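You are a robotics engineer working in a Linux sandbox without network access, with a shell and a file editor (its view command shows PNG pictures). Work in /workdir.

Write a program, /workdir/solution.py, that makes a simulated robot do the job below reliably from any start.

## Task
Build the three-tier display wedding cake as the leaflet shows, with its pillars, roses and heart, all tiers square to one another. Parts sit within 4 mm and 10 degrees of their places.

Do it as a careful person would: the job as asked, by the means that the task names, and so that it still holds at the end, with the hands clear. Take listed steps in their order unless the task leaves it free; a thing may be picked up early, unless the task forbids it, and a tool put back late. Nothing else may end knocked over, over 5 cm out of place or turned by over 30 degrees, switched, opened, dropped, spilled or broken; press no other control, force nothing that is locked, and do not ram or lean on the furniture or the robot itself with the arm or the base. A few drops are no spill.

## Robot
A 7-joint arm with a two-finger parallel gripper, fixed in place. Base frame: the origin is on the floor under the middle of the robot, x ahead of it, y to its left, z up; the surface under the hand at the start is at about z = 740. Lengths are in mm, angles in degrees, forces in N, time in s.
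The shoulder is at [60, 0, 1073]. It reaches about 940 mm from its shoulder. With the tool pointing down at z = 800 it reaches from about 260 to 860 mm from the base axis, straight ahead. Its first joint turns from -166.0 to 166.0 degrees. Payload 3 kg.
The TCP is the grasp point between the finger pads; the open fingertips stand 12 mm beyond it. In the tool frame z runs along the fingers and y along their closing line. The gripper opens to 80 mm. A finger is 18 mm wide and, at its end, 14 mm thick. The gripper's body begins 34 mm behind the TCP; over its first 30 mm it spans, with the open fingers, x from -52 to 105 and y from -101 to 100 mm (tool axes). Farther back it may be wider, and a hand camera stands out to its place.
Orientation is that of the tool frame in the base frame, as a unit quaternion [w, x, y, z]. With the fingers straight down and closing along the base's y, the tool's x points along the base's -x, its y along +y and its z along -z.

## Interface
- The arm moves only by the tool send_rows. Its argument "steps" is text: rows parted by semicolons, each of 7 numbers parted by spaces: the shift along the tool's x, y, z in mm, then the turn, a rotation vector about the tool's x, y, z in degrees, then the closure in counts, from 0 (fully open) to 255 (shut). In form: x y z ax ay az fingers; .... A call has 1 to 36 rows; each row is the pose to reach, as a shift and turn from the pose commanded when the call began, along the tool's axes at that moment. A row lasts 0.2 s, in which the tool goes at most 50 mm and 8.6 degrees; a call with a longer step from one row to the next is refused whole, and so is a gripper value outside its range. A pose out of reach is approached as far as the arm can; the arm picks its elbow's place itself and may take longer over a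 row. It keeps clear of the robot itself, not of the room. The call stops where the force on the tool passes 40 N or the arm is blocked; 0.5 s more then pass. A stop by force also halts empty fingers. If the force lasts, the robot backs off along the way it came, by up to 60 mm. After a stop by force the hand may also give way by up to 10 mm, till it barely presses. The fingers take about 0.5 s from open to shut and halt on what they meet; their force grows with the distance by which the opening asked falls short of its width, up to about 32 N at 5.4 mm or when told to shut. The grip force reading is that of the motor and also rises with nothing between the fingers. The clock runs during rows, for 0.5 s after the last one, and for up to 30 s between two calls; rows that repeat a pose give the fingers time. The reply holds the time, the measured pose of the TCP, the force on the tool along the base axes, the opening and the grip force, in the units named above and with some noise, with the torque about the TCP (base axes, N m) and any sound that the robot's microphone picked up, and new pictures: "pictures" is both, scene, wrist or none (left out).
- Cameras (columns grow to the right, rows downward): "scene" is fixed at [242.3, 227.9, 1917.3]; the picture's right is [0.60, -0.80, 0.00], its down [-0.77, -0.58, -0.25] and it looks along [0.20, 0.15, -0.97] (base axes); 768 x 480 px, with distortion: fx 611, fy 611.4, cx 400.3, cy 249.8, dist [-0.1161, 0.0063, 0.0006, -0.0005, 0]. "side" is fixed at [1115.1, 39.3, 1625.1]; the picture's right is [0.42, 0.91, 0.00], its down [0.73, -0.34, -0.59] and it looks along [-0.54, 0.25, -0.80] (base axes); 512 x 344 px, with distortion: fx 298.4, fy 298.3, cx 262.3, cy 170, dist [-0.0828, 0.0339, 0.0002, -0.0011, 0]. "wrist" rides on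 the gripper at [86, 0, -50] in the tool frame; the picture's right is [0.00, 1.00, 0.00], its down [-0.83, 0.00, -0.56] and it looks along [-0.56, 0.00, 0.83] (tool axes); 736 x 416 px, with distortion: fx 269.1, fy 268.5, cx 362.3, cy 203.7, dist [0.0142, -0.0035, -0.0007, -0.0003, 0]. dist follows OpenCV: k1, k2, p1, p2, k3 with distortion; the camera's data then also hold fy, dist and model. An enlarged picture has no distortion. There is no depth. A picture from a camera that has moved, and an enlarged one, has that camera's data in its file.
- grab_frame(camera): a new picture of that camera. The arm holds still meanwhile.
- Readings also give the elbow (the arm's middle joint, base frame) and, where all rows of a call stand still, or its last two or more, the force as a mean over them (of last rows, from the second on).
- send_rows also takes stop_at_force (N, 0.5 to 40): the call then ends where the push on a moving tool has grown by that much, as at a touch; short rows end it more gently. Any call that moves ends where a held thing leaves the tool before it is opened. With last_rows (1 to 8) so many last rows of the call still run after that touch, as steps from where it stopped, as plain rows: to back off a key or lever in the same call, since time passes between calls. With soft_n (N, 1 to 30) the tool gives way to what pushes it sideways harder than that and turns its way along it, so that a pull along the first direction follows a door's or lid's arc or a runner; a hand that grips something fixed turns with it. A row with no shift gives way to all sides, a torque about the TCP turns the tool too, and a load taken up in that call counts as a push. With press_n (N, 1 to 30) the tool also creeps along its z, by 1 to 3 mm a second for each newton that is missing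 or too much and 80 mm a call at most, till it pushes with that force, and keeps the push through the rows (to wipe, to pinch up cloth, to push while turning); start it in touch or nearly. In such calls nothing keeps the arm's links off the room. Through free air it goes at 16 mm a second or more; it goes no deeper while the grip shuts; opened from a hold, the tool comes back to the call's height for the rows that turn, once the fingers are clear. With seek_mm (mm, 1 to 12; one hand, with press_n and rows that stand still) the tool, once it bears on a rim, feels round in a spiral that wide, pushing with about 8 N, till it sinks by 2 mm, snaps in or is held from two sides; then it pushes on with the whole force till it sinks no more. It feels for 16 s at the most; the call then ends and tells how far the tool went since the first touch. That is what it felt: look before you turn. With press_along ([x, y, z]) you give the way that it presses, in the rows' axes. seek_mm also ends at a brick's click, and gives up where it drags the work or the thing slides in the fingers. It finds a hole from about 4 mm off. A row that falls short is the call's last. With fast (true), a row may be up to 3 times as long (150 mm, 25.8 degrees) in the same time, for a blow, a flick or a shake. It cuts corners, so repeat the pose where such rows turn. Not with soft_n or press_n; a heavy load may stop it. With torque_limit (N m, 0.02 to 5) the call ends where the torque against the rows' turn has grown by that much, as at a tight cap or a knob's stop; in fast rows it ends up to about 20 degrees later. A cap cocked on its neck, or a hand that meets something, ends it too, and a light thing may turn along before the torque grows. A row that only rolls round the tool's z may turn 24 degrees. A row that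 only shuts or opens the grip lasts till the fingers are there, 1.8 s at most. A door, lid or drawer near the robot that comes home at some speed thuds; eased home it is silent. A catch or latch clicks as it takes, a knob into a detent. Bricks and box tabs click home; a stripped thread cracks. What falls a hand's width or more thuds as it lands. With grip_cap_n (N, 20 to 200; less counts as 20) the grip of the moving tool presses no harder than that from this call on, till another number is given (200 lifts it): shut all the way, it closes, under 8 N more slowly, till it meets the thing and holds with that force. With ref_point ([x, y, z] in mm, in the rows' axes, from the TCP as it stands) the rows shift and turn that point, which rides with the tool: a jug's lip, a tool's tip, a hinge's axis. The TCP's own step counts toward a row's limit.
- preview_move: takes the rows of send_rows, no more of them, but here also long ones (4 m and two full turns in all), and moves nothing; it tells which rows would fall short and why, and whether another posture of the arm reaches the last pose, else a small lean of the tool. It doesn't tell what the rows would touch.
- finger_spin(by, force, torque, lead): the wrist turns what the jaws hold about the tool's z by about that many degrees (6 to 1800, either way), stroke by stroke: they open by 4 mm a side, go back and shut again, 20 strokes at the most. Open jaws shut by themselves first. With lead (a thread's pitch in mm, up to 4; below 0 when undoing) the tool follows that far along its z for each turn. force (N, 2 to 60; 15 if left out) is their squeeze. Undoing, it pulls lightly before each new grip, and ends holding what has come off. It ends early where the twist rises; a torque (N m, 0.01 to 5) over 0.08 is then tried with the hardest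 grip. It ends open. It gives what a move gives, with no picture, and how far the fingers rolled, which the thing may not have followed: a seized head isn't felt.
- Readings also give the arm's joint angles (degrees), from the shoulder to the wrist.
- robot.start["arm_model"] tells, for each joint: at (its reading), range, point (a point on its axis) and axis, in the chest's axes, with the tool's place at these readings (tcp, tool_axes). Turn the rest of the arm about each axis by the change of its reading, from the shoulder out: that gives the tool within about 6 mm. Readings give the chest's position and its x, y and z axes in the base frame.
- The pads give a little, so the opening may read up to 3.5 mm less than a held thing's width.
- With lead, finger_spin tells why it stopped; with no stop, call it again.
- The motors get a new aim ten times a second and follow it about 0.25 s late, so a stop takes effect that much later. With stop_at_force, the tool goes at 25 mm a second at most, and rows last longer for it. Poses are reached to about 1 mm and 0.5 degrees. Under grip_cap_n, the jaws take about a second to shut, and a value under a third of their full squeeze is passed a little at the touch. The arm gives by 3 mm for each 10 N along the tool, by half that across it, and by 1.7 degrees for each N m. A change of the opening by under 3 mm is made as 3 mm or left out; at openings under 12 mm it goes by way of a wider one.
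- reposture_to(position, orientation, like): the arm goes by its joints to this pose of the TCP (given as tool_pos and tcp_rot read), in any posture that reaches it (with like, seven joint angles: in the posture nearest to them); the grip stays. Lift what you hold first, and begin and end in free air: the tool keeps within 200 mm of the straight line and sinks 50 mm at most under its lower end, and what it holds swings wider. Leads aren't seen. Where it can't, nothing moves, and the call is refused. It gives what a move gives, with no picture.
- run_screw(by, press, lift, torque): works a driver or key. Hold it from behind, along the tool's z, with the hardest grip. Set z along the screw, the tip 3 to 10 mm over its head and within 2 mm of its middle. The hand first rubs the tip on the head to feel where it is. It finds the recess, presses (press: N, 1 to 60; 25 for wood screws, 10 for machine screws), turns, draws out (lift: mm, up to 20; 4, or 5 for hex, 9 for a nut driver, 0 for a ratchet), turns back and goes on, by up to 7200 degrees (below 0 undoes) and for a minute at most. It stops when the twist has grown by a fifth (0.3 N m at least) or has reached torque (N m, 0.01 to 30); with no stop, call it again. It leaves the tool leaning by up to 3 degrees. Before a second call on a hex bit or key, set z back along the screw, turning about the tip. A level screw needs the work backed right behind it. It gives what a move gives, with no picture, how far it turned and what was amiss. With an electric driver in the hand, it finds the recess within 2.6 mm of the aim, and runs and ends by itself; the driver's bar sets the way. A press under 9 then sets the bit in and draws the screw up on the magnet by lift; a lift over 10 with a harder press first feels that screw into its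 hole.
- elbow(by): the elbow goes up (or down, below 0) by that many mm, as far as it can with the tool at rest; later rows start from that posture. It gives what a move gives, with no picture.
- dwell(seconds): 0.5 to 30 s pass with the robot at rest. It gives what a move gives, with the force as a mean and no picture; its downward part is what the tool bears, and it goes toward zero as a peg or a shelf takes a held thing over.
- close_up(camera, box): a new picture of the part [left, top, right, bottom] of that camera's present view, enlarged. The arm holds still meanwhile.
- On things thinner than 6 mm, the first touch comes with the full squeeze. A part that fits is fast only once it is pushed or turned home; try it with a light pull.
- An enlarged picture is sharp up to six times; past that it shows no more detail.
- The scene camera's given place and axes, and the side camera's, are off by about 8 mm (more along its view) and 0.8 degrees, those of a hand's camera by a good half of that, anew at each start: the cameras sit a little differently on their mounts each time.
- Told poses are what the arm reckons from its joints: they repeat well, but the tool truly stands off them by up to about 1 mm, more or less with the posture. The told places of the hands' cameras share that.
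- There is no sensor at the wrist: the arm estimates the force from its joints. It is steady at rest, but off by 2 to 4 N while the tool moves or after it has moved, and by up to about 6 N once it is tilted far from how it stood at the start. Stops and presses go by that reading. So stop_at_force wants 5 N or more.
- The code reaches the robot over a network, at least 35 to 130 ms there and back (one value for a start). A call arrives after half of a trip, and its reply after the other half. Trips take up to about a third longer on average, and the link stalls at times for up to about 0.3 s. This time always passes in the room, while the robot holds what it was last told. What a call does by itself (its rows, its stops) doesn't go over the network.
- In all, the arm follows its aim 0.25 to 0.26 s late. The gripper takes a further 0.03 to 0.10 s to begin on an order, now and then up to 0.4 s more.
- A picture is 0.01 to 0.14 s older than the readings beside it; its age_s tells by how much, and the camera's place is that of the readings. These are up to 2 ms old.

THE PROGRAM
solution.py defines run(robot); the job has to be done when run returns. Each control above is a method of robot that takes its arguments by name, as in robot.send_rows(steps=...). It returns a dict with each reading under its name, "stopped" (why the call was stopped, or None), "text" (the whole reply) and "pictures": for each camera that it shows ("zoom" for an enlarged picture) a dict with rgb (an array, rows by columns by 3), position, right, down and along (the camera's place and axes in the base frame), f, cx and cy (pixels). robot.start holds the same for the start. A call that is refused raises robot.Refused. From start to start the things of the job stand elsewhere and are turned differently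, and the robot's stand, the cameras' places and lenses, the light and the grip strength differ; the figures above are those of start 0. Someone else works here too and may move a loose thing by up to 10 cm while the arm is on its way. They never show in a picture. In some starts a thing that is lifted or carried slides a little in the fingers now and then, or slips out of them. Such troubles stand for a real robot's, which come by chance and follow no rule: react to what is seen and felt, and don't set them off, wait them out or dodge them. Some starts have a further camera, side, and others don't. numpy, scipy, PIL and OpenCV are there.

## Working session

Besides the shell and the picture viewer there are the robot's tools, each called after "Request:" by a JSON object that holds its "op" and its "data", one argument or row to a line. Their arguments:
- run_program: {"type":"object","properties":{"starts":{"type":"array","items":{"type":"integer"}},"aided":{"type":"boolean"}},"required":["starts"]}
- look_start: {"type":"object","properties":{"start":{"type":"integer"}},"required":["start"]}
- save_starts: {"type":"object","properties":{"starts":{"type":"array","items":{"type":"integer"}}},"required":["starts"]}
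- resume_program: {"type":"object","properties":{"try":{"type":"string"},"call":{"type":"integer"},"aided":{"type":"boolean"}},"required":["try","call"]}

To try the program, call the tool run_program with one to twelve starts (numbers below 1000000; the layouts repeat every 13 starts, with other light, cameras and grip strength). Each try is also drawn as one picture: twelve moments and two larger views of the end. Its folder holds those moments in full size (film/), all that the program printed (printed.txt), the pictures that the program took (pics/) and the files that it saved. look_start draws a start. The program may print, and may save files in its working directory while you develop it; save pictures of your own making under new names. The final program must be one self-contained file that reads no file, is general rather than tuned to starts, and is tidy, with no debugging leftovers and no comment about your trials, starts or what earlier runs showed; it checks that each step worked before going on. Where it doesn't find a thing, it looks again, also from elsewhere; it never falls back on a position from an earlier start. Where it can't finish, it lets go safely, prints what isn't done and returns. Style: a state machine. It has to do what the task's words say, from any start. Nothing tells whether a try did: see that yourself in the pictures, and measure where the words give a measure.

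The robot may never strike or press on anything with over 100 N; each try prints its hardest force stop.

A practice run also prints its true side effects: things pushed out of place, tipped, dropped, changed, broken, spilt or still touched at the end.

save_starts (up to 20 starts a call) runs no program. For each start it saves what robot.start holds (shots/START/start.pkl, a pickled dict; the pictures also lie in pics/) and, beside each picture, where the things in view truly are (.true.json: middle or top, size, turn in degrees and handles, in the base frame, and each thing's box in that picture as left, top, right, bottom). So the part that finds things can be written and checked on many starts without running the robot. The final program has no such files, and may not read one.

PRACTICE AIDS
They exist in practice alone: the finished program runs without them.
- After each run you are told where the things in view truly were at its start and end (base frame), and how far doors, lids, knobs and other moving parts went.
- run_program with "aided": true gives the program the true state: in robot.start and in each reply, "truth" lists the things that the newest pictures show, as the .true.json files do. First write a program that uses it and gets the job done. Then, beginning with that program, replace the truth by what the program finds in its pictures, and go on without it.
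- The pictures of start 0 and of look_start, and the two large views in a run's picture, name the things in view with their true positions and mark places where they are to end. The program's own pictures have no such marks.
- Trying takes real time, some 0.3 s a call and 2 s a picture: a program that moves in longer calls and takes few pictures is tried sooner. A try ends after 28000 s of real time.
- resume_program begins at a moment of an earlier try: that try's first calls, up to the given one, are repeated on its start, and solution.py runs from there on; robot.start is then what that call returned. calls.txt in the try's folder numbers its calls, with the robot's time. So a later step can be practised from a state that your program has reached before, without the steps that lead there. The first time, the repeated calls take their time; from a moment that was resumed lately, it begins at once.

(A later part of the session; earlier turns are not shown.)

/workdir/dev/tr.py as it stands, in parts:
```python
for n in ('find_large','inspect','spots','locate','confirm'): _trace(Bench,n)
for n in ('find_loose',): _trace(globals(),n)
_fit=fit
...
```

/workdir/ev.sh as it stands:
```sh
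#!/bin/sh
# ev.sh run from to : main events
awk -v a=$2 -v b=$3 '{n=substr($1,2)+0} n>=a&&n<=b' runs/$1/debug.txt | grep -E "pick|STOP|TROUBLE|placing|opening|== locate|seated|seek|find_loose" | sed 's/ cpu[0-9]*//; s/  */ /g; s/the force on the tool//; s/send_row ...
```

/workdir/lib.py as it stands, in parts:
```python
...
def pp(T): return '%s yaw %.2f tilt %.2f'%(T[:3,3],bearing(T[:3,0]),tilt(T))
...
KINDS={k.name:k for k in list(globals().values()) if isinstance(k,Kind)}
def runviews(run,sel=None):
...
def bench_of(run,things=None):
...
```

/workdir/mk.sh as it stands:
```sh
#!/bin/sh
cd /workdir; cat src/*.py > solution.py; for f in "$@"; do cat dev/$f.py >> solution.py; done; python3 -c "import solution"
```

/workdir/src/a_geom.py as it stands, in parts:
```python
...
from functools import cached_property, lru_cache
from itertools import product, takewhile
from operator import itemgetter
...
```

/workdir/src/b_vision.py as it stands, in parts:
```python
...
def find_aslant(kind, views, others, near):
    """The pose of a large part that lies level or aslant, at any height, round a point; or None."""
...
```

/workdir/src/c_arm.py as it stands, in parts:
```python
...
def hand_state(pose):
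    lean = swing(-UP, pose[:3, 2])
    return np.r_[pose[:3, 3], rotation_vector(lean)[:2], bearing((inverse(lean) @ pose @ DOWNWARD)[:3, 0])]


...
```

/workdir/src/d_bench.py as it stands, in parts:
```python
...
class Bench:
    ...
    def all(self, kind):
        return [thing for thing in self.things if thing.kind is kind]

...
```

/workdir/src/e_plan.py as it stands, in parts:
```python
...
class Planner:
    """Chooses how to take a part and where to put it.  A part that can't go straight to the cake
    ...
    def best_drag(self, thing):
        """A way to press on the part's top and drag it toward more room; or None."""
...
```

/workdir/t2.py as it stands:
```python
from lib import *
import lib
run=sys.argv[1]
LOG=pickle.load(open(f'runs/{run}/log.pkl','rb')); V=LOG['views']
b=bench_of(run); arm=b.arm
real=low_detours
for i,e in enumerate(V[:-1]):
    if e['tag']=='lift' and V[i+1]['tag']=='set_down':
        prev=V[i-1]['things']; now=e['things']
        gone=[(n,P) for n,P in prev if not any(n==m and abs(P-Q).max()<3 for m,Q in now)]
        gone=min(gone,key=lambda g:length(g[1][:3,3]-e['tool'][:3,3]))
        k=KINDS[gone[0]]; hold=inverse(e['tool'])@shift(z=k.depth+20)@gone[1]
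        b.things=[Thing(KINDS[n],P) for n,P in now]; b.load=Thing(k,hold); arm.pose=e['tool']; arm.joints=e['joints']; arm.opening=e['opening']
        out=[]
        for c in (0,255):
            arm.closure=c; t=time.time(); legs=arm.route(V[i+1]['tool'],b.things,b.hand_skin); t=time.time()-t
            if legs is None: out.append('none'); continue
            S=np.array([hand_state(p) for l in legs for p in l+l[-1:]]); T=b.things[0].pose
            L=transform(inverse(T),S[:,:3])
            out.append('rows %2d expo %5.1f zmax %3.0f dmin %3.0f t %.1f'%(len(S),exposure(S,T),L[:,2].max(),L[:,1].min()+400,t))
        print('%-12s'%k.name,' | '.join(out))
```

```bash
cd /workdir && sed -i 's/from itertools import product, takewhile/from itertools import islice, product, takewhile/' src/a_geom.py && sed -i "s/for n in ('find_loose',)/for n in ('find_loose','find_aslant')/" dev/tr.py && cat > t5.py <<'EOF'
from lib import *
for run,name in (('026_start15','large rose'),('026_start12','short pillar')):
    b=bench_of(run)
    for t in b.all(KINDS[name]):
        if t.seat: continue
        t0=time.time(); p=Planner(b,t); d=p.best_drag(t); print(name,time.time()-t0, d and (hand_state(d.tool).round(),d.drag))
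for run,name,tag in (('026_start9','top tier',range(195,198)),('026_start11','small plate',range(174,177))):
    vs,L=runviews(run,set(tag)); t0=time.time()
    near={'top tier':(560,376,790),'small plate':(630,490,760)}[name]
    P=find_aslant(KINDS[name],vs,[t for t in vs[0].things if t.kind.name!=name],np.array(near,float)); print(name,time.time()-t0,P is not None and pp(P))
EOF
python3 t5.py; python3 t2.py 026_start11
```

```text
large rose 0.2100081443786621 (array([448., 494., 804., -14.,  -5., -30.]), array([-15.  , -25.98,   0.  ]))
short pillar 0.26442408561706543 None
top tier 21.659491300582886 [572.11 390.9  748.32] yaw -29.62 tilt 15.20
small plate 22.34516406059265 [632.1  492.26 747.71] yaw -46.64 tilt 9.03
small rose   rows 26 expo   9.5 zmax 134 dmin 228 t 0.2 | rows 31 expo   9.2 zmax 111 dmin  87 t 2.0
small rose   rows 22 expo   8.3 zmax 132 dmin  32 t 0.1 | rows 27 expo   6.4 zmax 115 dmin  32 t 1.3
small rose   rows 29 expo   9.7 zmax 129 dmin 112 t 0.1 | rows 17 expo   5.8 zmax 154 dmin 153 t 0.4
small rose   rows 16 expo   4.9 zmax 128 dmin 112 t 0.1 | rows 13 expo   3.1 zmax 135 dmin 151 t 0.5
small rose   rows 21 expo   5.3 zmax 128 dmin 171 t 0.0 | rows 22 expo   4.3 zmax 128 dmin 171 t 0.2
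small rose   rows 15 expo   4.5 zmax 130 dmin 242 t 0.0 | rows 15 expo   4.0 zmax 130 dmin 242 t 0.2
long pillar  rows 13 expo   7.2 zmax 209 dmin 182 t 0.2 | rows 12 expo   5.5 zmax 198 dmin 182 t 0.7
long pillar  rows 15 expo   7.7 zmax 209 dmin 179 t 0.1 | rows 15 expo   7.7 zmax 209 dmin 179 t 1.3
long pillar  rows 16 expo  10.5 zmax 249 dmin 316 t 0.1 | rows 15 expo   9.4 zmax 174 dmin 316 t 0.7
large plate  rows 17 expo  12.9 zmax 182 dmin 249 t 0.1 | rows 16 expo   9.3 zmax 182 dmin 249 t 0.4
middle tier  rows 14 expo   7.7 zmax 226 dmin 123 t 0.1 | rows 14 expo   5.8 zmax 226 dmin 158 t 0.3
large rose   rows 16 expo   8.8 zmax 243 dmin 200 t 0.0 | rows 14 expo   5.8 zmax 243 dmin 200 t 0.2
short pillar rows 14 expo   9.0 zmax 272 dmin 211 t 0.1 | rows 13 expo   7.2 zmax 272 dmin 211 t 0.3
short pillar rows 25 expo  18.4 zmax 305 dmin 114 t 0.2 | rows 17 expo  10.2 zmax 270 dmin 259 t 1.2
short pillar rows 27 expo  18.2 zmax 270 dmin 113 t 0.1 | rows 17 expo  10.4 zmax 323 dmin 207 t 1.3
```

```bash
cd /workdir && python3 mkres.py 026_start15 "large rose" && ./mk.sh log tr res; rm -f debug.txt; ls runs | tail -12; head -c 600 runs/026_start15/calls.txt
```

```text
call 453
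023_start7
023_start8
024_start5
025_start29
026_start10
026_start11
026_start12
026_start15
026_start16
026_start2
026_start20
026_start9
1 0.1 s grab_frame
2 3.6 s send_rows
3 3.7 s grab_frame
4 6.3 s send_rows
5 6.3 s grab_frame
6 7.3 s elbow
7 9.8 s send_rows
8 9.9 s grab_frame
9 11.1 s elbow
10 14.5 s send_rows
11 15.5 s send_rows
12 15.6 s close_up
13 19.0 s send_rows
14 19.9 s send_rows
15 20.0 s close_up
16 24.0 s send_rows
17 25.0 s send_rows
18 25.1 s close_up
19 28.3 s send_rows
20 29.2 s send_rows
21 29.3 s grab_frame
22 30.2 s elbow
23 34.0 s send_rows
24 35.0 s send_rows
25 35.0 s close_up
26 39.2 s elbow
27 43.2 s send_rows
28 43.3 s grab_frame
29 46.4 s send_rows
30 46.5 s grab_frame
31 49.3 s send_rows
32 49.4 s 
```

Request:
{"op": "resume_program", "data": {
  "try": "026_start15",
  "call": 453
}}

```text
start 15: the program ran to its end; ended at 1264 s after 185 calls; force stops 0; side effects: none; picture: runs/027_start15/film.png
truly, at the start (base frame, mm): bottom tier middle [559.0, 413.0, 777.0], turned -36.0 degrees; small sugar rose middle [101.0, 662.0, 757.0], turned 47.0 degrees; long pillar middle [339.0, 723.0, 795.0], turned -45.0 degrees; short pillar middle [294.0, 677.0, 790.0], turned -45.0 degrees; small sugar rose middle [249.0, 542.0, 773.0], turned -45.0 degrees; long pillar middle [385.0, 677.0, 795.0], turned -45.0 degrees; short pillar middle [339.0, 632.0, 790.0], turned -45.0 degrees; small sugar rose middle [294.0, 496.0, 773.0], turned -45.0 degrees; long pillar middle [430.0, 632.0, 795.0], turned -45.0 degrees; short pillar middle [385.0, 587.0, 790.0], turned -45.0 degrees; small sugar rose middle [339.0, 451.0, 773.0], turned -45.0 degrees; long pillar middle [475.0, 587.0, 795.0], turned -45.0 degrees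; short pillar middle [430.0, 542.0, 790.0], turned -45.0 degrees; large separator plate middle [868.0, 180.0, 763.0], turned -109.0 degrees; middle tier middle [624.0, 150.0, 773.0], turned -42.0 degrees; large sugar rose middle [285.0, 596.0, 779.0], turned -45.0 degrees
truly, at the end (base frame, mm): bottom tier middle [559.0, 413.0, 777.0], turned -36.0 degrees; small sugar rose middle [616.0, 370.0, 815.0], turned 158.0 degrees; long pillar middle [462.0, 398.0, 837.0], turned -69.0 degrees; short pillar middle [294.0, 678.0, 790.0], turned -45.0 degrees; small sugar rose middle [601.0, 471.0, 815.0], turned -64.0 degrees; long pillar middle [543.0, 509.0, 837.0], turned -64.0 degrees; short pillar middle [339.0, 633.0, 790.0], turned -45.0 degrees; small sugar rose middle [500.0, 455.0, 815.0], turned -67.0 degrees; long pillar middle [655.0, 427.0, 837.0], turned -68.0 degrees; short pillar middle [384.0, 588.0, 790.0], turned -45.0 degrees; small sugar rose middle [515.0, 355.0, 815.0], turned -41.0 degrees; long pillar middle [573.0, 316.0, 837.0], turned -104.0 degrees; short pillar middle [430.0, 542.0, 790.0], turned -46.0 degrees; large separator plate middle [558.0, 413.0, 891.0], turned -126.0 degrees; middle tier middle [558.0, 412.0, 907.0], turned -36.0 degrees; large sugar rose middle [558.0, 413.0, 939.0], turned -153.0 degrees
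Not done: short pillar, small plate, top tier, heart
```

```bash
cd /workdir && ./ev.sh 027_start15 0 999 | head -40; python3 mkres.py 026_start20 "large plate" && ./mk.sh log tr res; rm -f debug.txt
```

```text
[28 v12] find_loose large rose,  [465.5 503.4 774.8] yaw -123.7 tilt 81.8
[28 v12] == locate <large rose [465.5 503.4 774.8] yaw -123.7 tilt 81.8>
[35 v15] pick [454.5 495.3 811.8 -14.1 -5.1 -30. ] cost 0.8 grip (0, 0, 0)
[40 v16] STOP  row 24:  touch [455.9, 496.6, 811.2] [-2.0, 1.5, 2.7]
[50 v19] find_loose large rose,  [453.5 493.7 781.5] yaw 73.3 tilt 116.0
[50 v19] == locate <large rose [453.5 493.7 781.5] yaw 73.3 tilt 116.0>
[56 v22] pick [455.6 502.7 812.5 -14.1 -5.1 -30. ] cost 2.6 grip (0, 0, 0)
[70 v26] find_loose large rose,  [434.7 479.1 780.3 ] yaw 96.7 tilt 136.6
[70 v26] == locate <large rose [434.7 479.1 780.3 ] yaw 96.7 tilt 136.6>
[76 v29] pick [435.9 482.0 812.3 -14.1 5.1 -30. ] cost 0.9 grip (0, 0, 0)
[81 v30] STOP  row 24:  touch [437.6, 483.3, 811.4] [-0.2, 2.6, 3.9]
[90 v33] find_loose large rose,  [418.0 464.0 775.8] yaw 149.6 tilt 144.7
[90 v33] == locate <large rose [418.0 464.0 775.8] yaw 149.6 tilt 144.7>
[96 v36] pick [417.1 462.8 807.8 2.6 -14.7 0. ] cost 0.5 grip (0, 0, 0)
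[101 v37] STOP  row 24:  touch [417.4, 463.7, 808.3] [-0.7, 1.0, 2.5]
[110 v40] find_loose large rose,  [411.5 456.3 774.9] yaw 176.9 tilt 135.7
[110 v40] == locate <large rose [411.5 456.3 774.9] yaw 176.9 tilt 135.7>
[116 v43] pick [400.3 455.6 786.4 9.1 -9.7 -8.1] cost 7.5 grip (0, 0, -16)
[126 v44] opening 28.9 hold [-8.7 0.3 13.7] [-0.5 0.0 0.8]
[129 v45] placing [569.3 128.0 772.8 46.6 -26.9 59.6] cost 5.5 None
[137 v47] STOP  row 5:  touch [569.2, 127.8, 772.1] [1.2, 1.3, 1.3]
[146 v50] == locate <large rose [576.5 143.6 771.9 ] yaw 143.8 tilt 91.3>
[153 v53] pick [586.6 159.6 777.7 -30.7 18.8 58.4] cost 1.9 grip (0, 0, 19)
[163 v54] opening 44.4 hold [11.8 -0.2 15.6 ] [-0.8 0.0 -0.5]
[166 v55] placing [556.4 407.3 952.3 50.3 -19.8 68.1] cost 2.6 seat(middle tier,(0, 0, 50))
[174 v57] STOP  row 13:  touch [556.4, 407.3, 952.4] [1.2, 0.5, -0.2]
[177 v58] seated [ 1.1 -1.4 -1.0] 0.0
call 323
```

Request:
{"op": "resume_program", "data": {
  "try": "026_start20",
  "call": 323
}}

```text
start 20: the program ran to its end; ended at 726 s after 62 calls; force stops 0; side effects: none; picture: runs/028_start20/film.png
truly, at the start (base frame, mm): bottom tier middle [456.0, 435.0, 777.0], turned -45.0 degrees; small sugar rose middle [105.0, 634.0, 773.0], turned -46.0 degrees; long pillar middle [242.0, 768.0, 795.0], turned -46.0 degrees; short pillar middle [196.0, 723.0, 790.0], turned -46.0 degrees; small sugar rose middle [150.0, 588.0, 773.0], turned -46.0 degrees; long pillar middle [287.0, 722.0, 795.0], turned -46.0 degrees; short pillar middle [241.0, 677.0, 790.0], turned -46.0 degrees; small sugar rose middle [81.0, 785.0, 757.0], turned 51.0 degrees; long pillar middle [332.0, 676.0, 795.0], turned -46.0 degrees; short pillar middle [286.0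, 632.0, 790.0], turned -46.0 degrees; small sugar rose middle [274.0, 456.0, 756.0], turned -134.0 degrees; long pillar middle [376.0, 631.0, 795.0], turned -46.0 degrees; short pillar middle [331.0, 586.0, 790.0], turned -46.0 degrees; large separator plate middle [803.0, 202.0, 763.0], turned -44.0 degrees; middle tier middle [540.0, 217.0, 773.0], turned -72.0 degrees; large sugar rose middle [186.0, 642.0, 779.0], turned -46.0 degrees
truly, at the end (base frame, mm): bottom tier middle [456.0, 435.0, 777.0], turned -45.0 degrees; small sugar rose middle [507.0, 486.0, 815.0], turned -77.0 degrees; long pillar middle [456.0, 532.0, 837.0], turned -78.0 degrees; short pillar middle [196.0, 723.0, 790.0], turned -46.0 degrees; small sugar rose middle [405.0, 486.0, 815.0], turned -64.0 degrees; long pillar middle [358.0, 435.0, 837.0], turned -77.0 degrees; short pillar middle [241.0, 677.0, 790.0], turned -46.0 degrees; small sugar rose middle [405.0, 384.0, 815.0], turned 151.0 degrees; long pillar middle [456.0, 337.0, 837.0], turned -78.0 degrees; short pillar middle [286.0, 632.0, 790.0], turned -46.0 degrees; small sugar rose middle [507.0, 384.0, 815.0], turned 60.0 degrees; long pillar middle [554.0, 434.0, 837.0], turned -56.0 degrees; short pillar middle [331.0, 586.0, 790.0], turned -46.0 degrees; large separator plate middle [456.0, 435.0, 891.0], turned -45.0 degrees; middle tier middle [540.0, 217.0, 773.0], turned -72.0 degrees; large sugar rose middle [186.0, 642.0, 779.0], turned -46.0 degrees
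Not done: middle tier, large rose, short pillar, small plate, top tier, heart
```

```bash
cd /workdir && ./mk.sh log tr; rm -f debug.txt; cat sm.py | head -30
```

```text
import sys,re,glob
for run in sys.argv[1:]:
  for d in sorted(glob.glob(f'/workdir/runs/{run}*')):
    L=open(d+'/debug.txt').read().split('\n'); out=[]; cur=''
    for l in L:
        tag=l[:l.find(' cpu')]+']' if l.startswith('[') else ''; b=l[l.find(']')+1:].strip()
        if b.startswith('== locate'): m=re.match(r'== locate <(.*?) \[.*tilt (\S+)>',b); out.append(' '+''.join(w[0] for w in m[1].split())+('/%d'%float(m[2]) if float(m[2])>15 else ''))
        elif b.startswith('TROUBLE'): out.append(f' !{tag}{b[16:-1]}!')
        elif b.startswith('placing'): out.append('>rack' if 'rack' in b else '>lay' if 'None' in b else '')
        elif b.startswith('== set_down'): cur=0
        elif b.startswith('STOP') and 'as much as was asked' not in b and 'changed by' not in b: out.append(f' ({tag}{b[15:80]})')
        elif b.startswith('STOP') and cur!='': cur+=1; out.append('*' if cur>1 else '')
        elif b.startswith('== survey'): out.append(' S')
        elif b.startswith('== '): cur=''
    print(d.split('/')[-1],''.join(out))
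```

Request:
{"op": "run_program", "data": {
  "starts": [43,58,61,62,63,64,65,66,67,68,69,70]
}}

```text
start 43: the program ran to its end; ended at 1439 s after 758 calls; force stops 0; side effects: none; picture: runs/029_start43/film.png
truly, at the start (base frame, mm): bottom tier middle [563.0, 482.0, 777.0], turned -45.0 degrees; small sugar rose middle [143.0, 589.0, 761.0], turned -89.0 degrees; long pillar middle [339.0, 793.0, 795.0], turned -45.0 degrees; short pillar middle [294.0, 748.0, 790.0], turned -45.0 degrees; small sugar rose middle [249.0, 612.0, 773.0], turned -45.0 degrees; long pillar middle [385.0, 748.0, 795.0], turned -45.0 degrees; short pillar middle [339.0, 703.0, 790.0], turned -45.0 degrees; small sugar rose middle [294.0, 567.0, 773.0], turned -45.0 degrees; long pillar middle [430.0, 703.0, 795.0], turned -45.0 degrees; short pillar middle [385.0, 658.0, 790.0], turned -45.0 degrees; small sugar rose middle [382.0, 435.0, 761.0], turned 150.0 degrees; long pillar middle [475.0, 658.0, 795.0], turned -45.0 degrees; short pillar middle [430.0, 612.0, 790.0], turned -45.0 degrees; large separator plate middle [896.0, 197.0, 763.0], turned -60.0 degrees; middle tier middle [631.0, 215.0, 773.0], turned -2.0 degrees; large sugar rose middle [285.0, 667.0, 779.0], turned -45.0 degrees
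truly, at the end (base frame, mm): bottom tier middle [563.0, 482.0, 777.0], turned -45.0 degrees; small sugar rose middle [513.0, 431.0, 815.0], turned 173.0 degrees; long pillar middle [563.0, 579.0, 837.0], turned -65.0 degrees; short pillar middle [563.0, 537.0, 950.0], turned -73.0 degrees; small sugar rose middle [511.0, 533.0, 815.0], turned -62.0 degrees; long pillar middle [465.0, 481.0, 837.0], turned -58.0 degrees; short pillar middle [506.0, 481.0, 950.0], turned -67.0 degrees; small sugar rose middle [613.0, 533.0, 815.0], turned -58.0 degrees; long pillar middle [563.0, 384.0, 837.0], turned -73.0 degrees; short pillar middle [619.0, 481.0, 950.0], turned -59.0 degrees; small sugar rose middle [614.0, 432.0, 815.0], turned -78.0 degrees; long pillar middle [660.0, 482.0, 837.0], turned -96.0 degrees; short pillar middle [562.0, 424.0, 950.0], turned -96.0 degrees; large separator plate middle [563.0, 481.0, 891.0], turned -45.0 degrees; middle tier middle [563.0, 481.0, 907.0], turned 45.0 degrees; large sugar rose middle [562.0, 481.0, 939.0], turned -55.0 degrees
lift: the small rose did not come up
carry: the arm was stopped on its way
The cake is built.

start 58: the program ran to its end; ended at 1271 s after 734 calls; force stops 0; side effects: none; picture: runs/029_start58/film.png
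truly, at the start (base frame, mm): bottom tier middle [359.0, 471.0, 777.0], turned -48.0 degrees; small sugar rose middle [-8.0, 658.0, 773.0], turned -45.0 degrees; long pillar middle [127.0, 793.0, 795.0], turned -45.0 degrees; short pillar middle [82.0, 748.0, 790.0], turned -45.0 degrees; small sugar rose middle [37.0, 612.0, 773.0], turned -45.0 degrees; long pillar middle [173.0, 748.0, 795.0], turned -45.0 degrees; short pillar middle [127.0, 703.0, 790.0], turned -45.0 degrees; small sugar rose middle [204.0, 522.0, 756.0], turned -137.0 degrees; long pillar middle [218.0, 703.0, 795.0], turned -45.0 degrees; short pillar middle [173.0, 658.0, 790.0], turned -45.0 degrees; small sugar rose middle [270.0, 592.0, 753.0], turned -151.0 degrees; long pillar middle [263.0, 658.0, 795.0], turned -45.0 degrees; short pillar middle [218.0, 612.0, 790.0], turned -45.0 degrees; large separator plate middle [673.0, 221.0, 763.0], turned -150.0 degrees; middle tier middle [431.0, 210.0, 773.0], turned -51.0 degrees; large sugar rose middle [73.0, 667.0, 779.0], turned -45.0 degrees
truly, at the end (base frame, mm): bottom tier middle [359.0, 471.0, 777.0], turned -48.0 degrees; small sugar rose middle [310.0, 523.0, 815.0], turned -81.0 degrees; long pillar middle [363.0, 568.0, 837.0], turned -63.0 degrees; short pillar middle [301.0, 471.0, 950.0], turned -74.0 degrees; small sugar rose middle [407.0, 417.0, 815.0], turned -82.0 degrees; long pillar middle [456.0, 466.0, 837.0], turned -73.0 degrees; short pillar middle [360.0, 526.0, 950.0], turned -68.0 degrees; small sugar rose middle [412.0, 520.0, 815.0], turned 31.0 degrees; long pillar middle [261.0, 475.0, 837.0], turned -58.0 degrees; short pillar middle [414.0, 467.0, 950.0], turned -74.0 degrees; small sugar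 rose middle [306.0, 422.0, 815.0], turned -17.0 degrees; long pillar middle [354.0, 373.0, 837.0], turned -73.0 degrees; short pillar middle [355.0, 413.0, 950.0], turned -78.0 degrees; large separator plate middle [358.0, 470.0, 891.0], turned -137.0 degrees; middle tier middle [358.0, 469.0, 907.0], turned -47.0 degrees; large sugar rose middle [357.0, 468.0, 939.0], turned -51.0 degrees
carry: the arm was stopped on its way
approach: the top tier has moved
The cake is built.

start 61: the program ran to its end; ended at 1177 s after 657 calls; force stops 0; side effects: none; picture: runs/029_start61/film.png
truly, at the start (base frame, mm): bottom tier middle [385.0, 364.0, 777.0], turned -45.0 degrees; small sugar rose middle [251.0, 432.0, 756.0], turned -135.0 degrees; long pillar middle [170.0, 690.0, 795.0], turned -48.0 degrees; short pillar middle [123.0, 646.0, 790.0], turned -48.0 degrees; small sugar rose middle [71.0, 513.0, 773.0], turned -48.0 degrees; long pillar middle [213.0, 642.0, 795.0], turned -48.0 degrees; short pillar middle [166.0, 599.0, 790.0], turned -48.0 degrees; small sugar rose middle [-26.0, 634.0, 761.0], turned -106.0 degrees; long pillar middle [256.0, 595.0, 795.0], turned -48.0 degrees; short pillar middle [209.0, 552.0, 790.0], turned -48.0 degrees; small sugar rose middle [157.0, 418.0, 773.0], turned -48.0 degrees; long pillar middle [299.0, 547.0, 795.0], turned -48.0 degrees; short pillar middle [252.0, 504.0, 790.0], turned -48.0 degrees; large separator plate middle [717.0, 136.0, 763.0], turned -178.0 degrees; middle tier middle [429.0, 89.0, 773.0], turned -139.0 degrees; large sugar rose middle [109.0, 566.0, 779.0], turned -48.0 degrees
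truly, at the end (base frame, mm): bottom tier middle [385.0, 364.0, 777.0], turned -45.0 degrees; long pillar middle [385.0, 266.0, 837.0], turned -100.0 degrees; short pillar middle [385.0, 420.0, 950.0], turned -83.0 degrees; small sugar rose middle [436.0, 415.0, 815.0], turned -52.0 degrees; long pillar middle [385.0, 462.0, 837.0], turned -74.0 degrees; short pillar middle [329.0, 363.0, 950.0], turned -77.0 degrees; small sugar rose middle [436.0, 313.0, 815.0], turned -125.0 degrees; long pillar middle [288.0, 364.0, 837.0], turned -63.0 degrees; short pillar middle [441.0, 363.0, 950.0], turned -79.0 degrees; small sugar rose middle [335.0, 313.0, 815.0], turned -68.0 degrees; long pillar middle [482.0, 364.0, 837.0], turned -95.0 degrees; short pillar middle [385.0, 307.0, 950.0], turned -79.0 degrees; large separator plate middle [385.0, 364.0, 891.0], turned -135.0 degrees; middle tier middle [385.0, 364.0, 907.0], turned -135.0 degrees; large sugar rose middle [385.0, 364.0, 939.0], turned -18.0 degrees; small separator plate middle [385.0, 363.0, 994.0], turned 135.0 degrees
The cake is built.

start 62: the program ran to its end; ended at 1056 s after 605 calls; force stops 0; side effects: none; picture: runs/029_start62/film.png
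truly, at the start (base frame, mm): bottom tier middle [521.0, 442.0, 777.0], turned -47.0 degrees; small sugar rose middle [85.0, 659.0, 761.0], turned 99.0 degrees; long pillar middle [274.0, 761.0, 795.0], turned -36.0 degrees; short pillar middle [236.0, 710.0, 790.0], turned -36.0 degrees; small sugar rose middle [212.0, 569.0, 773.0], turned -36.0 degrees; long pillar middle [326.0, 723.0, 795.0], turned -36.0 degrees; short pillar middle [288.0, 672.0, 790.0], turned -36.0 degrees; small sugar rose middle [263.0, 531.0, 773.0], turned -36.0 degrees; long pillar middle [377.0, 685.0, 795.0], turned -36.0 degrees; short pillar middle [339.0, 634.0, 790.0], turned -36.0 degrees; small sugar rose middle [315.0, 493.0, 773.0], turned -36.0 degrees; long pillar middle [429.0, 647.0, 795.0], turned -36.0 degrees; short pillar middle [391.0, 596.0, 790.0], turned -36.0 degrees; large separator plate middle [835.0, 190.0, 763.0], turned -45.0 degrees; middle tier middle [597.0, 223.0, 773.0], turned 39.0 degrees; large sugar rose middle [239.0, 628.0, 779.0], turned -36.0 degrees
truly, at the end (base frame, mm): bottom tier middle [521.0, 442.0, 777.0], turned -47.0 degrees; small sugar rose middle [570.0, 390.0, 815.0], turned 58.0 degrees; long pillar middle [524.0, 539.0, 837.0], turned -72.0 degrees; short pillar middle [524.0, 496.0, 950.0], turned -68.0 degrees; small sugar rose middle [573.0, 490.0, 815.0], turned -59.0 degrees; long pillar middle [423.0, 445.0, 837.0], turned -63.0 degrees; short pillar middle [464.0, 443.0, 950.0], turned -59.0 degrees; small sugar rose middle [468.0, 392.0, 815.0], turned -60.0 degrees; long pillar middle [517.0, 344.0, 837.0], turned -67.0 degrees; short pillar middle [578.0, 437.0, 950.0], turned -60.0 degrees; small sugar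 rose middle [472.0, 494.0, 815.0], turned -29.0 degrees; long pillar middle [618.0, 438.0, 837.0], turned -62.0 degrees; short pillar middle [519.0, 383.0, 950.0], turned -46.0 degrees; large separator plate middle [521.0, 441.0, 891.0], turned -47.0 degrees; middle tier middle [521.0, 440.0, 907.0], turned 42.0 degrees; large sugar rose middle [521.0, 441.0, 939.0], turned -18.0 degrees
The cake is built.

start 63: the program ran to its end; ended at 1185 s after 655 calls; force stops 0; side effects: none; picture: runs/029_start63/film.png
truly, at the start (base frame, mm): bottom tier middle [483.0, 416.0, 777.0], turned -46.0 degrees; small sugar rose middle [112.0, 629.0, 772.0], turned -44.0 degrees; long pillar middle [282.0, 729.0, 795.0], turned -49.0 degrees; short pillar middle [234.0, 687.0, 790.0], turned -49.0 degrees; small sugar rose middle [180.0, 555.0, 773.0], turned -49.0 degrees; long pillar middle [325.0, 681.0, 795.0], turned -49.0 degrees; short pillar middle [277.0, 639.0, 790.0], turned -49.0 degrees; small sugar rose middle [131.0, 447.0, 762.0], turned -159.0 degrees; long pillar middle [367.0, 633.0, 795.0], turned -49.0 degrees; short pillar middle [319.0, 591.0, 790.0], turned -49.0 degrees; small sugar rose middle [146.0, 777.0, 756.0], turned 41.0 degrees; long pillar middle [409.0, 585.0, 795.0], turned -49.0 degrees; short pillar middle [361.0, 543.0, 790.0], turned -49.0 degrees; large separator plate middle [813.0, 149.0, 763.0], turned -46.0 degrees; middle tier middle [572.0, 122.0, 773.0], turned 14.0 degrees; large sugar rose middle [220.0, 607.0, 779.0], turned -49.0 degrees
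truly, at the end (base frame, mm): bottom tier middle [483.0, 416.0, 777.0], turned -46.0 degrees; small sugar rose middle [535.0, 465.0, 815.0], turned -42.0 degrees; long pillar middle [485.0, 513.0, 837.0], turned -76.0 degrees; short pillar middle [484.0, 471.0, 950.0], turned -71.0 degrees; small sugar rose middle [430.0, 366.0, 815.0], turned -62.0 degrees; long pillar middle [385.0, 418.0, 837.0], turned -74.0 degrees; short pillar middle [426.0, 417.0, 950.0], turned -78.0 degrees; small sugar rose middle [432.0, 468.0, 815.0], turned -123.0 degrees; long pillar middle [480.0, 318.0, 837.0], turned -78.0 degrees; short pillar middle [539.0, 413.0, 950.0], turned -75.0 degrees; small sugar rose middle [532.0, 364.0, 815.0], turned -106.0 degrees; long pillar middle [580.0, 413.0, 837.0], turned -108.0 degrees; short pillar middle [481.0, 358.0, 950.0], turned 8.0 degrees; large separator plate middle [483.0, 416.0, 891.0], turned -46.0 degrees; middle tier middle [482.0, 415.0, 907.0], turned 43.0 degrees; large sugar rose middle [483.0, 415.0, 939.0], turned -18.0 degrees
The cake is built.

start 64: the program ran to its end; ended at 1203 s after 678 calls; force stops 0; side effects: none; picture: runs/029_start64/film.png
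truly, at the start (base frame, mm): bottom tier middle [519.0, 408.0, 777.0], turned 45.0 degrees; small sugar rose middle [262.0, 410.0, 773.0], turned 54.0 degrees; long pillar middle [281.0, 726.0, 795.0], turned -47.0 degrees; short pillar middle [234.0, 683.0, 790.0], turned -47.0 degrees; small sugar rose middle [183.0, 549.0, 773.0], turned -47.0 degrees; long pillar middle [324.0, 679.0, 795.0], turned -47.0 degrees; short pillar middle [277.0, 636.0, 790.0], turned -47.0 degrees; small sugar rose middle [52.0, 689.0, 757.0], turned 43.0 degrees; long pillar middle [367.0, 632.0, 795.0], turned -47.0 degrees; short pillar middle [320.0, 589.0, 790.0], turned -47.0 degrees; small sugar rose middle [359.0, 448.0, 761.0], turned 48.0 degrees; long pillar middle [411.0, 585.0, 795.0], turned -47.0 degrees; short pillar middle [364.0, 542.0, 790.0], turned -47.0 degrees; large separator plate middle [805.0, 151.0, 763.0], turned -45.0 degrees; middle tier middle [568.0, 154.0, 773.0], turned -45.0 degrees; large sugar rose middle [221.0, 602.0, 779.0], turned -47.0 degrees
truly, at the end (base frame, mm): bottom tier middle [519.0, 408.0, 777.0], turned 45.0 degrees; small sugar rose middle [468.0, 459.0, 815.0], turned 48.0 degrees; long pillar middle [519.0, 506.0, 837.0], turned -80.0 degrees; short pillar middle [519.0, 465.0, 950.0], turned -80.0 degrees; small sugar rose middle [569.0, 357.0, 815.0], turned -77.0 degrees; long pillar middle [421.0, 409.0, 837.0], turned -70.0 degrees; short pillar middle [462.0, 409.0, 950.0], turned -70.0 degrees; small sugar rose middle [468.0, 358.0, 815.0], turned 105.0 degrees; long pillar middle [518.0, 311.0, 837.0], turned -83.0 degrees; short pillar middle [519.0, 352.0, 950.0], turned -75.0 degrees; small sugar rose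 middle [570.0, 460.0, 815.0], turned -162.0 degrees; long pillar middle [616.0, 408.0, 837.0], turned -78.0 degrees; short pillar middle [575.0, 408.0, 950.0], turned -68.0 degrees; large separator plate middle [519.0, 409.0, 891.0], turned -45.0 degrees; middle tier middle [519.0, 409.0, 907.0], turned -45.0 degrees; large sugar rose middle [519.0, 409.0, 939.0], turned -15.0 degrees
The cake is built.

start 65: the program ran to its end; ended at 1255 s after 710 calls; force stops 0; side effects: none; picture: runs/029_start65/film.png
truly, at the start (base frame, mm): bottom tier middle [491.0, 400.0, 777.0], turned -45.0 degrees; small sugar rose middle [51.0, 635.0, 761.0], turned 63.0 degrees; long pillar middle [251.0, 714.0, 795.0], turned -43.0 degrees; short pillar middle [207.0, 668.0, 790.0], turned -43.0 degrees; small sugar rose middle [345.0, 456.0, 756.0], turned -134.0 degrees; long pillar middle [297.0, 670.0, 795.0], turned -43.0 degrees; short pillar middle [253.0, 624.0, 790.0], turned -43.0 degrees; small sugar rose middle [212.0, 487.0, 773.0], turned -43.0 degrees; long pillar middle [344.0, 626.0, 795.0], turned -43.0 degrees; short pillar middle [300.0, 580.0, 790.0], turned -43.0 degrees; small sugar rose middle [348.0, 347.0, 754.0], turned 46.0 degrees; long pillar middle [390.0, 582.0, 795.0], turned -43.0 degrees; short pillar middle [346.0, 536.0, 790.0], turned -43.0 degrees; large separator plate middle [829.0, 172.0, 763.0], turned -35.0 degrees; middle tier middle [595.0, 135.0, 773.0], turned -35.0 degrees; large sugar rose middle [200.0, 586.0, 779.0], turned -43.0 degrees
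truly, at the end (base frame, mm): bottom tier middle [491.0, 400.0, 777.0], turned -45.0 degrees; small sugar rose middle [543.0, 349.0, 815.0], turned 151.0 degrees; long pillar middle [491.0, 497.0, 837.0], turned -77.0 degrees; short pillar middle [490.0, 456.0, 950.0], turned -69.0 degrees; long pillar middle [394.0, 399.0, 837.0], turned -69.0 degrees; short pillar middle [434.0, 398.0, 950.0], turned -61.0 degrees; small sugar rose middle [440.0, 450.0, 815.0], turned -65.0 degrees; long pillar middle [491.0, 302.0, 837.0], turned -77.0 degrees; short pillar middle [492.0, 343.0, 950.0], turned -72.0 degrees; small sugar rose middle [441.0, 349.0, 815.0], turned 53.0 degrees; long pillar middle [589.0, 399.0, 837.0], turned -66.0 degrees; short pillar middle [547.0, 400.0, 950.0], turned -66.0 degrees; large separator plate middle [492.0, 400.0, 891.0], turned -45.0 degrees; middle tier middle [491.0, 400.0, 907.0], turned -44.0 degrees; large sugar rose middle [491.0, 400.0, 939.0], turned -15.0 degrees; small separator plate middle [491.0, 400.0, 994.0], turned 136.0 degrees
The cake is built.

start 66: the program ran to its end; ended at 1166 s after 669 calls; force stops 0; side effects: none; picture: runs/029_start66/film.png
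truly, at the start (base frame, mm): bottom tier middle [491.0, 314.0, 777.0], turned -46.0 degrees; small sugar rose middle [100.0, 498.0, 773.0], turned 69.0 degrees; long pillar middle [269.0, 652.0, 795.0], turned -45.0 degrees; short pillar middle [223.0, 607.0, 790.0], turned -45.0 degrees; small sugar rose middle [73.0, 636.0, 757.0], turned 66.0 degrees; long pillar middle [314.0, 607.0, 795.0], turned -45.0 degrees; short pillar middle [269.0, 561.0, 790.0], turned -45.0 degrees; small sugar rose middle [123.0, 396.0, 761.0], turned -42.0 degrees; long pillar middle [359.0, 561.0, 795.0], turned -45.0 degrees; short pillar middle [314.0, 516.0, 790.0], turned -45.0 degrees; small sugar rose middle [272.0, 333.0, 773.0], turned -100.0 degrees; long pillar middle [404.0, 516.0, 795.0], turned -45.0 degrees; short pillar middle [359.0, 471.0, 790.0], turned -45.0 degrees; large separator plate middle [804.0, 83.0, 763.0], turned -42.0 degrees; middle tier middle [590.0, 97.0, 773.0], turned -36.0 degrees; large sugar rose middle [214.0, 525.0, 779.0], turned -45.0 degrees
truly, at the end (base frame, mm): bottom tier middle [491.0, 314.0, 777.0], turned -46.0 degrees; small sugar rose middle [439.0, 265.0, 815.0], turned 79.0 degrees; long pillar middle [589.0, 312.0, 837.0], turned -82.0 degrees; short pillar middle [548.0, 313.0, 950.0], turned -83.0 degrees; small sugar rose middle [541.0, 263.0, 815.0], turned -74.0 degrees; long pillar middle [493.0, 412.0, 837.0], turned -69.0 degrees; short pillar middle [490.0, 257.0, 950.0], turned -86.0 degrees; small sugar rose middle [441.0, 366.0, 815.0], turned -33.0 degrees; long pillar middle [490.0, 216.0, 837.0], turned -68.0 degrees; short pillar middle [435.0, 315.0, 950.0], turned -71.0 degrees; small sugar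 rose middle [544.0, 365.0, 815.0], turned 171.0 degrees; long pillar middle [393.0, 316.0, 837.0], turned -59.0 degrees; short pillar middle [492.0, 370.0, 950.0], turned -58.0 degrees; large separator plate middle [492.0, 315.0, 891.0], turned -46.0 degrees; middle tier middle [491.0, 314.0, 907.0], turned 44.0 degrees; large sugar rose middle [491.0, 314.0, 939.0], turned -33.0 degrees
The cake is built.

start 67: the program ran to its end; ended at 1129 s after 640 calls; force stops 0; side effects: none; picture: runs/029_start67/film.png
truly, at the start (base frame, mm): bottom tier middle [559.0, 413.0, 777.0], turned -36.0 degrees; small sugar rose middle [101.0, 662.0, 757.0], turned 47.0 degrees; long pillar middle [339.0, 723.0, 795.0], turned -45.0 degrees; short pillar middle [294.0, 677.0, 790.0], turned -45.0 degrees; small sugar rose middle [249.0, 542.0, 773.0], turned -45.0 degrees; long pillar middle [385.0, 677.0, 795.0], turned -45.0 degrees; short pillar middle [339.0, 632.0, 790.0], turned -45.0 degrees; small sugar rose middle [294.0, 496.0, 773.0], turned -45.0 degrees; long pillar middle [430.0, 632.0, 795.0], turned -45.0 degrees; short pillar middle [385.0, 587.0, 790.0], turned -45.0 degrees; small sugar rose middle [339.0, 451.0, 773.0], turned -45.0 degrees; long pillar middle [475.0, 587.0, 795.0], turned -45.0 degrees; short pillar middle [430.0, 542.0, 790.0], turned -45.0 degrees; large separator plate middle [868.0, 180.0, 763.0], turned -109.0 degrees; middle tier middle [624.0, 150.0, 773.0], turned -42.0 degrees; large sugar rose middle [285.0, 596.0, 779.0], turned -45.0 degrees
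truly, at the end (base frame, mm): bottom tier middle [550.0, 383.0, 777.0], turned -36.0 degrees; small sugar rose middle [508.0, 326.0, 815.0], turned 114.0 degrees; long pillar middle [453.0, 369.0, 837.0], turned -65.0 degrees; short pillar middle [541.0, 438.0, 950.0], turned -64.0 degrees; small sugar rose middle [492.0, 426.0, 815.0], turned -63.0 degrees; long pillar middle [535.0, 480.0, 837.0], turned -69.0 degrees; short pillar middle [494.0, 374.0, 950.0], turned -63.0 degrees; small sugar rose middle [593.0, 441.0, 815.0], turned -65.0 degrees; long pillar middle [565.0, 287.0, 837.0], turned -71.0 degrees; short pillar middle [605.0, 392.0, 950.0], turned -60.0 degrees; small sugar rose middle [608.0, 341.0, 815.0], turned -73.0 degrees; long pillar middle [646.0, 398.0, 837.0], turned -62.0 degrees; short pillar middle [558.0, 327.0, 950.0], turned -107.0 degrees; large separator plate middle [550.0, 384.0, 891.0], turned -126.0 degrees; middle tier middle [550.0, 383.0, 907.0], turned -36.0 degrees; large sugar rose middle [550.0, 383.0, 939.0], turned -26.0 degrees
set_down: the bottom tier has moved
The cake is built.

start 68: the program ran to its end; ended at 910 s after 557 calls; force stops 0; side effects: none; picture: runs/029_start68/film.png
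truly, at the start (base frame, mm): bottom tier middle [355.0, 475.0, 777.0], turned -49.0 degrees; small sugar rose middle [-21.0, 626.0, 773.0], turned -40.0 degrees; long pillar middle [103.0, 773.0, 795.0], turned -40.0 degrees; short pillar middle [62.0, 724.0, 790.0], turned -40.0 degrees; small sugar rose middle [28.0, 585.0, 773.0], turned -40.0 degrees; long pillar middle [152.0, 732.0, 795.0], turned -40.0 degrees; short pillar middle [111.0, 683.0, 790.0], turned -40.0 degrees; small sugar rose middle [77.0, 544.0, 773.0], turned -40.0 degrees; long pillar middle [201.0, 690.0, 795.0], turned -40.0 degrees; short pillar middle [160.0, 642.0, 790.0], turned -40.0 degrees; small sugar rose middle [126.0, 502.0, 773.0], turned -40.0 degrees; long pillar middle [250.0, 649.0, 795.0], turned -40.0 degrees; short pillar middle [209.0, 600.0, 790.0], turned -40.0 degrees; large separator plate middle [676.0, 250.0, 763.0], turned 47.0 degrees; middle tier middle [424.0, 208.0, 773.0], turned 48.0 degrees; large sugar rose middle [60.0, 642.0, 779.0], turned -40.0 degrees
truly, at the end (base frame, mm): bottom tier middle [355.0, 475.0, 777.0], turned -49.0 degrees; small sugar rose middle [300.0, 428.0, 815.0], turned -81.0 degrees; long pillar middle [362.0, 572.0, 837.0], turned -70.0 degrees; short pillar middle [359.0, 529.0, 950.0], turned -77.0 degrees; small sugar rose middle [409.0, 522.0, 815.0], turned -42.0 degrees; long pillar middle [452.0, 468.0, 837.0], turned -77.0 degrees; short pillar middle [298.0, 478.0, 950.0], turned -67.0 degrees; small sugar rose middle [307.0, 529.0, 815.0], turned -61.0 degrees; long pillar middle [257.0, 483.0, 837.0], turned -65.0 degrees; short pillar middle [349.0, 416.0, 950.0], turned -62.0 degrees; small sugar rose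 middle [401.0, 420.0, 815.0], turned -62.0 degrees; long pillar middle [348.0, 377.0, 837.0], turned -65.0 degrees; short pillar middle [410.0, 468.0, 950.0], turned -60.0 degrees; large separator plate middle [355.0, 474.0, 891.0], turned 41.0 degrees; middle tier middle [354.0, 473.0, 907.0], turned 40.0 degrees; large sugar rose middle [354.0, 472.0, 939.0], turned -18.0 degrees
approach: the small plate has moved
The cake is built.

start 69: the program ran to its end; ended at 1381 s after 698 calls; force stops 0; side effects: none; picture: runs/029_start69/film.png
truly, at the start (base frame, mm): bottom tier middle [563.0, 482.0, 777.0], turned -45.0 degrees; small sugar rose middle [143.0, 589.0, 761.0], turned -89.0 degrees; long pillar middle [339.0, 793.0, 795.0], turned -45.0 degrees; short pillar middle [294.0, 748.0, 790.0], turned -45.0 degrees; small sugar rose middle [249.0, 612.0, 773.0], turned -45.0 degrees; long pillar middle [385.0, 748.0, 795.0], turned -45.0 degrees; short pillar middle [339.0, 703.0, 790.0], turned -45.0 degrees; small sugar rose middle [294.0, 567.0, 773.0], turned -45.0 degrees; long pillar middle [430.0, 703.0, 795.0], turned -45.0 degrees; short pillar middle [385.0, 658.0, 790.0], turned -45.0 degrees; small sugar rose middle [382.0, 435.0, 761.0], turned 150.0 degrees; long pillar middle [475.0, 658.0, 795.0], turned -45.0 degrees; short pillar middle [430.0, 612.0, 790.0], turned -45.0 degrees; large separator plate middle [896.0, 197.0, 763.0], turned -60.0 degrees; middle tier middle [631.0, 215.0, 773.0], turned -2.0 degrees; large sugar rose middle [285.0, 667.0, 779.0], turned -45.0 degrees
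truly, at the end (base frame, mm): bottom tier middle [563.0, 482.0, 777.0], turned -45.0 degrees; small sugar rose middle [614.0, 431.0, 815.0], turned -113.0 degrees; long pillar middle [563.0, 579.0, 837.0], turned -67.0 degrees; short pillar middle [562.0, 538.0, 950.0], turned -74.0 degrees; small sugar rose middle [512.0, 532.0, 815.0], turned -68.0 degrees; long pillar middle [465.0, 482.0, 837.0], turned -65.0 degrees; short pillar middle [506.0, 481.0, 950.0], turned -59.0 degrees; small sugar rose middle [614.0, 533.0, 815.0], turned -68.0 degrees; long pillar middle [563.0, 385.0, 837.0], turned -68.0 degrees; short pillar middle [563.0, 425.0, 950.0], turned -75.0 degrees; small sugar rose middle [512.0, 432.0, 815.0], turned -54.0 degrees; long pillar middle [660.0, 482.0, 837.0], turned -96.0 degrees; short pillar middle [619.0, 481.0, 950.0], turned -89.0 degrees; large separator plate middle [563.0, 483.0, 891.0], turned -45.0 degrees; middle tier middle [563.0, 482.0, 907.0], turned 45.0 degrees; large sugar rose middle [562.0, 481.0, 939.0], turned -61.0 degrees
carry: the arm was stopped on its way
The cake is built.

start 70: the program ran to its end; ended at 1044 s after 583 calls; force stops 0; side effects: none; picture: runs/029_start70/film.png
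truly, at the start (base frame, mm): bottom tier middle [415.0, 330.0, 777.0], turned -45.0 degrees; small sugar rose middle [51.0, 509.0, 773.0], turned -48.0 degrees; long pillar middle [193.0, 638.0, 795.0], turned -48.0 degrees; short pillar middle [146.0, 595.0, 790.0], turned -48.0 degrees; small sugar rose middle [40.0, 622.0, 761.0], turned -118.0 degrees; long pillar middle [236.0, 591.0, 795.0], turned -48.0 degrees; short pillar middle [189.0, 548.0, 790.0], turned -48.0 degrees; small sugar rose middle [138.0, 414.0, 773.0], turned -48.0 degrees; long pillar middle [279.0, 544.0, 795.0], turned -48.0 degrees; short pillar middle [232.0, 500.0, 790.0], turned -48.0 degrees; small sugar rose middle [181.0, 367.0, 773.0], turned -48.0 degrees; long pillar middle [322.0, 496.0, 795.0], turned -48.0 degrees; short pillar middle [275.0, 453.0, 790.0], turned -48.0 degrees; large separator plate middle [721.0, 86.0, 763.0], turned -43.0 degrees; middle tier middle [501.0, 45.0, 773.0], turned -23.0 degrees; large sugar rose middle [133.0, 514.0, 779.0], turned -48.0 degrees
truly, at the end (base frame, mm): bottom tier middle [415.0, 330.0, 777.0], turned -45.0 degrees; small sugar rose middle [466.0, 279.0, 815.0], turned -108.0 degrees; long pillar middle [415.0, 233.0, 837.0], turned -90.0 degrees; short pillar middle [415.0, 386.0, 950.0], turned -88.0 degrees; small sugar rose middle [364.0, 280.0, 815.0], turned -120.0 degrees; long pillar middle [415.0, 428.0, 837.0], turned -76.0 degrees; short pillar middle [358.0, 330.0, 950.0], turned -79.0 degrees; long pillar middle [317.0, 331.0, 837.0], turned -60.0 degrees; short pillar middle [415.0, 273.0, 950.0], turned -91.0 degrees; long pillar middle [513.0, 330.0, 837.0], turned -97.0 degrees; short pillar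 middle [471.0, 330.0, 950.0], turned -107.0 degrees; large separator plate middle [415.0, 330.0, 891.0], turned -45.0 degrees; middle tier middle [415.0, 330.0, 907.0], turned 45.0 degrees; large sugar rose middle [415.0, 330.0, 939.0], turned -20.0 degrees; small separator plate middle [415.0, 330.0, 994.0], turned -135.0 degrees; top tier middle [415.0, 329.0, 1006.0], turned -45.0 degrees
The cake is built.
```

```bash
cd /workdir && python3 sm.py 029; cat ends.py; python3 ends.py 029
```

```text
029_start43  S sr/179>lay sr/178>lay sr sr sr/66 sr/89 ([219 v65]stopped in row 2: the held thing left the tool; the commanded pos) ![219 v65]'the small rose did not come up'! S sr/75 lp lp lp lp lp mt lr sp sp sp sp sp tt ([633 v180]stopped in row 13: the held thing left the tool; the commanded po) ![633 v180]'the arm was stopped on its way'! S tt h/101>lay h/101
029_start58  S sr/70>lay sr/89>lay sr sr sr/89 sr/88 ([227 v66]stopped in row 35: the held thing left the tool; the commanded po) ![227 v66]'the arm was stopped on its way'! S sr/70 lp lp lp lp lp mt lr sp sp sp sp sp tt ![648 v180]'the top tier has moved'! S tt h/101
029_start61  S sr/178>lay sr/89>lay sr sr sr/92 sr/89 lp lp lp lp lp mt lr sp sp sp sp sp tt h
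029_start62  S sr/178>lay sr sr sr sr/82>lay sr/89* lp lp lp lp lp mt lr sp sp sp sp sp tt h
029_start63  S sr/88>lay sr/139>lay sr ([154 v50]stopped in row 3: it sank and bears again, or is held from two si) sr sr/90 sr/84 lp lp lp lp lp mt lr sp sp sp sp sp tt h
029_start64  S tt>lay sr/88>lay sr/118>lay sr sr sr/90 sr/86 lp lp lp lp lp mt lr sp sp sp sp sp tt h
029_start65  S sr/75>lay sr/88>lay sr/178>lay sr sr/90 sr/87>lay sr/89 sr/88 lp lp lp lp lp mt lr sp sp sp sp sp tt h
029_start66  S sr/88>lay sr/178>lay sr sr sr/89 sr/79 lp lp lp lp lp mt lr sp sp sp sp sp tt h
029_start67  S tt>lay sr/87 sr ![144 v45]'the bottom tier has moved'! S sr sr sr/87 lp lp lp lp lp mt lr sp sp sp sp sp tt h
029_start68  S sr sr sr sr lp lp lp lp lp mt lr sp sp sp sp sp ![435 v117]'the small plate has moved'! S sp tt h
029_start69  S sr/178>lay sr/178>lay sr sr sr/90 sr/89 lp lp lp lp lp mt lr sp sp sp sp sp tt h/101 ([601 v175]stopped in row 3: the held thing left the tool; the commanded pos) ![601 v175]'the arm was stopped on its way'! S h/101>lay h/101
029_start70  S sr/178>lay sr sr sr sr/88 lp lp lp lp lp mt lr sp sp sp sp sp tt h
import sys,glob,cv2,os,numpy as np
ims=[]
for d in [d for r in sys.argv[1:] for d in sorted(glob.glob(f'/workdir/runs/{r}*'))]:
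    f=sorted((f for f in glob.glob(d+'/pics/*.png') if 'zoom' in f or 'wrist' in f),key=lambda f:int(os.path.basename(f).split('_')[0]))[-3]
    a=cv2.resize(cv2.imread(f),(368,208),interpolation=cv2.INTER_AREA)[:,80:288]
    b=cv2.resize(cv2.imread(d+'/film.png')[600:,:640],(333,208),interpolation=cv2.INTER_AREA)
    im=np.hstack([b,a]); cv2.putText(im,d.split('/')[-1],(5,20),0,.6,(0,0,255),2); ims.append(im)
while len(ims)%3: ims.append(ims[0]*0)
cv2.imwrite('/workdir/v/m.png',np.vstack([np.hstack(ims[i:i+3]) for i in range(0,len(ims),3)]))
```

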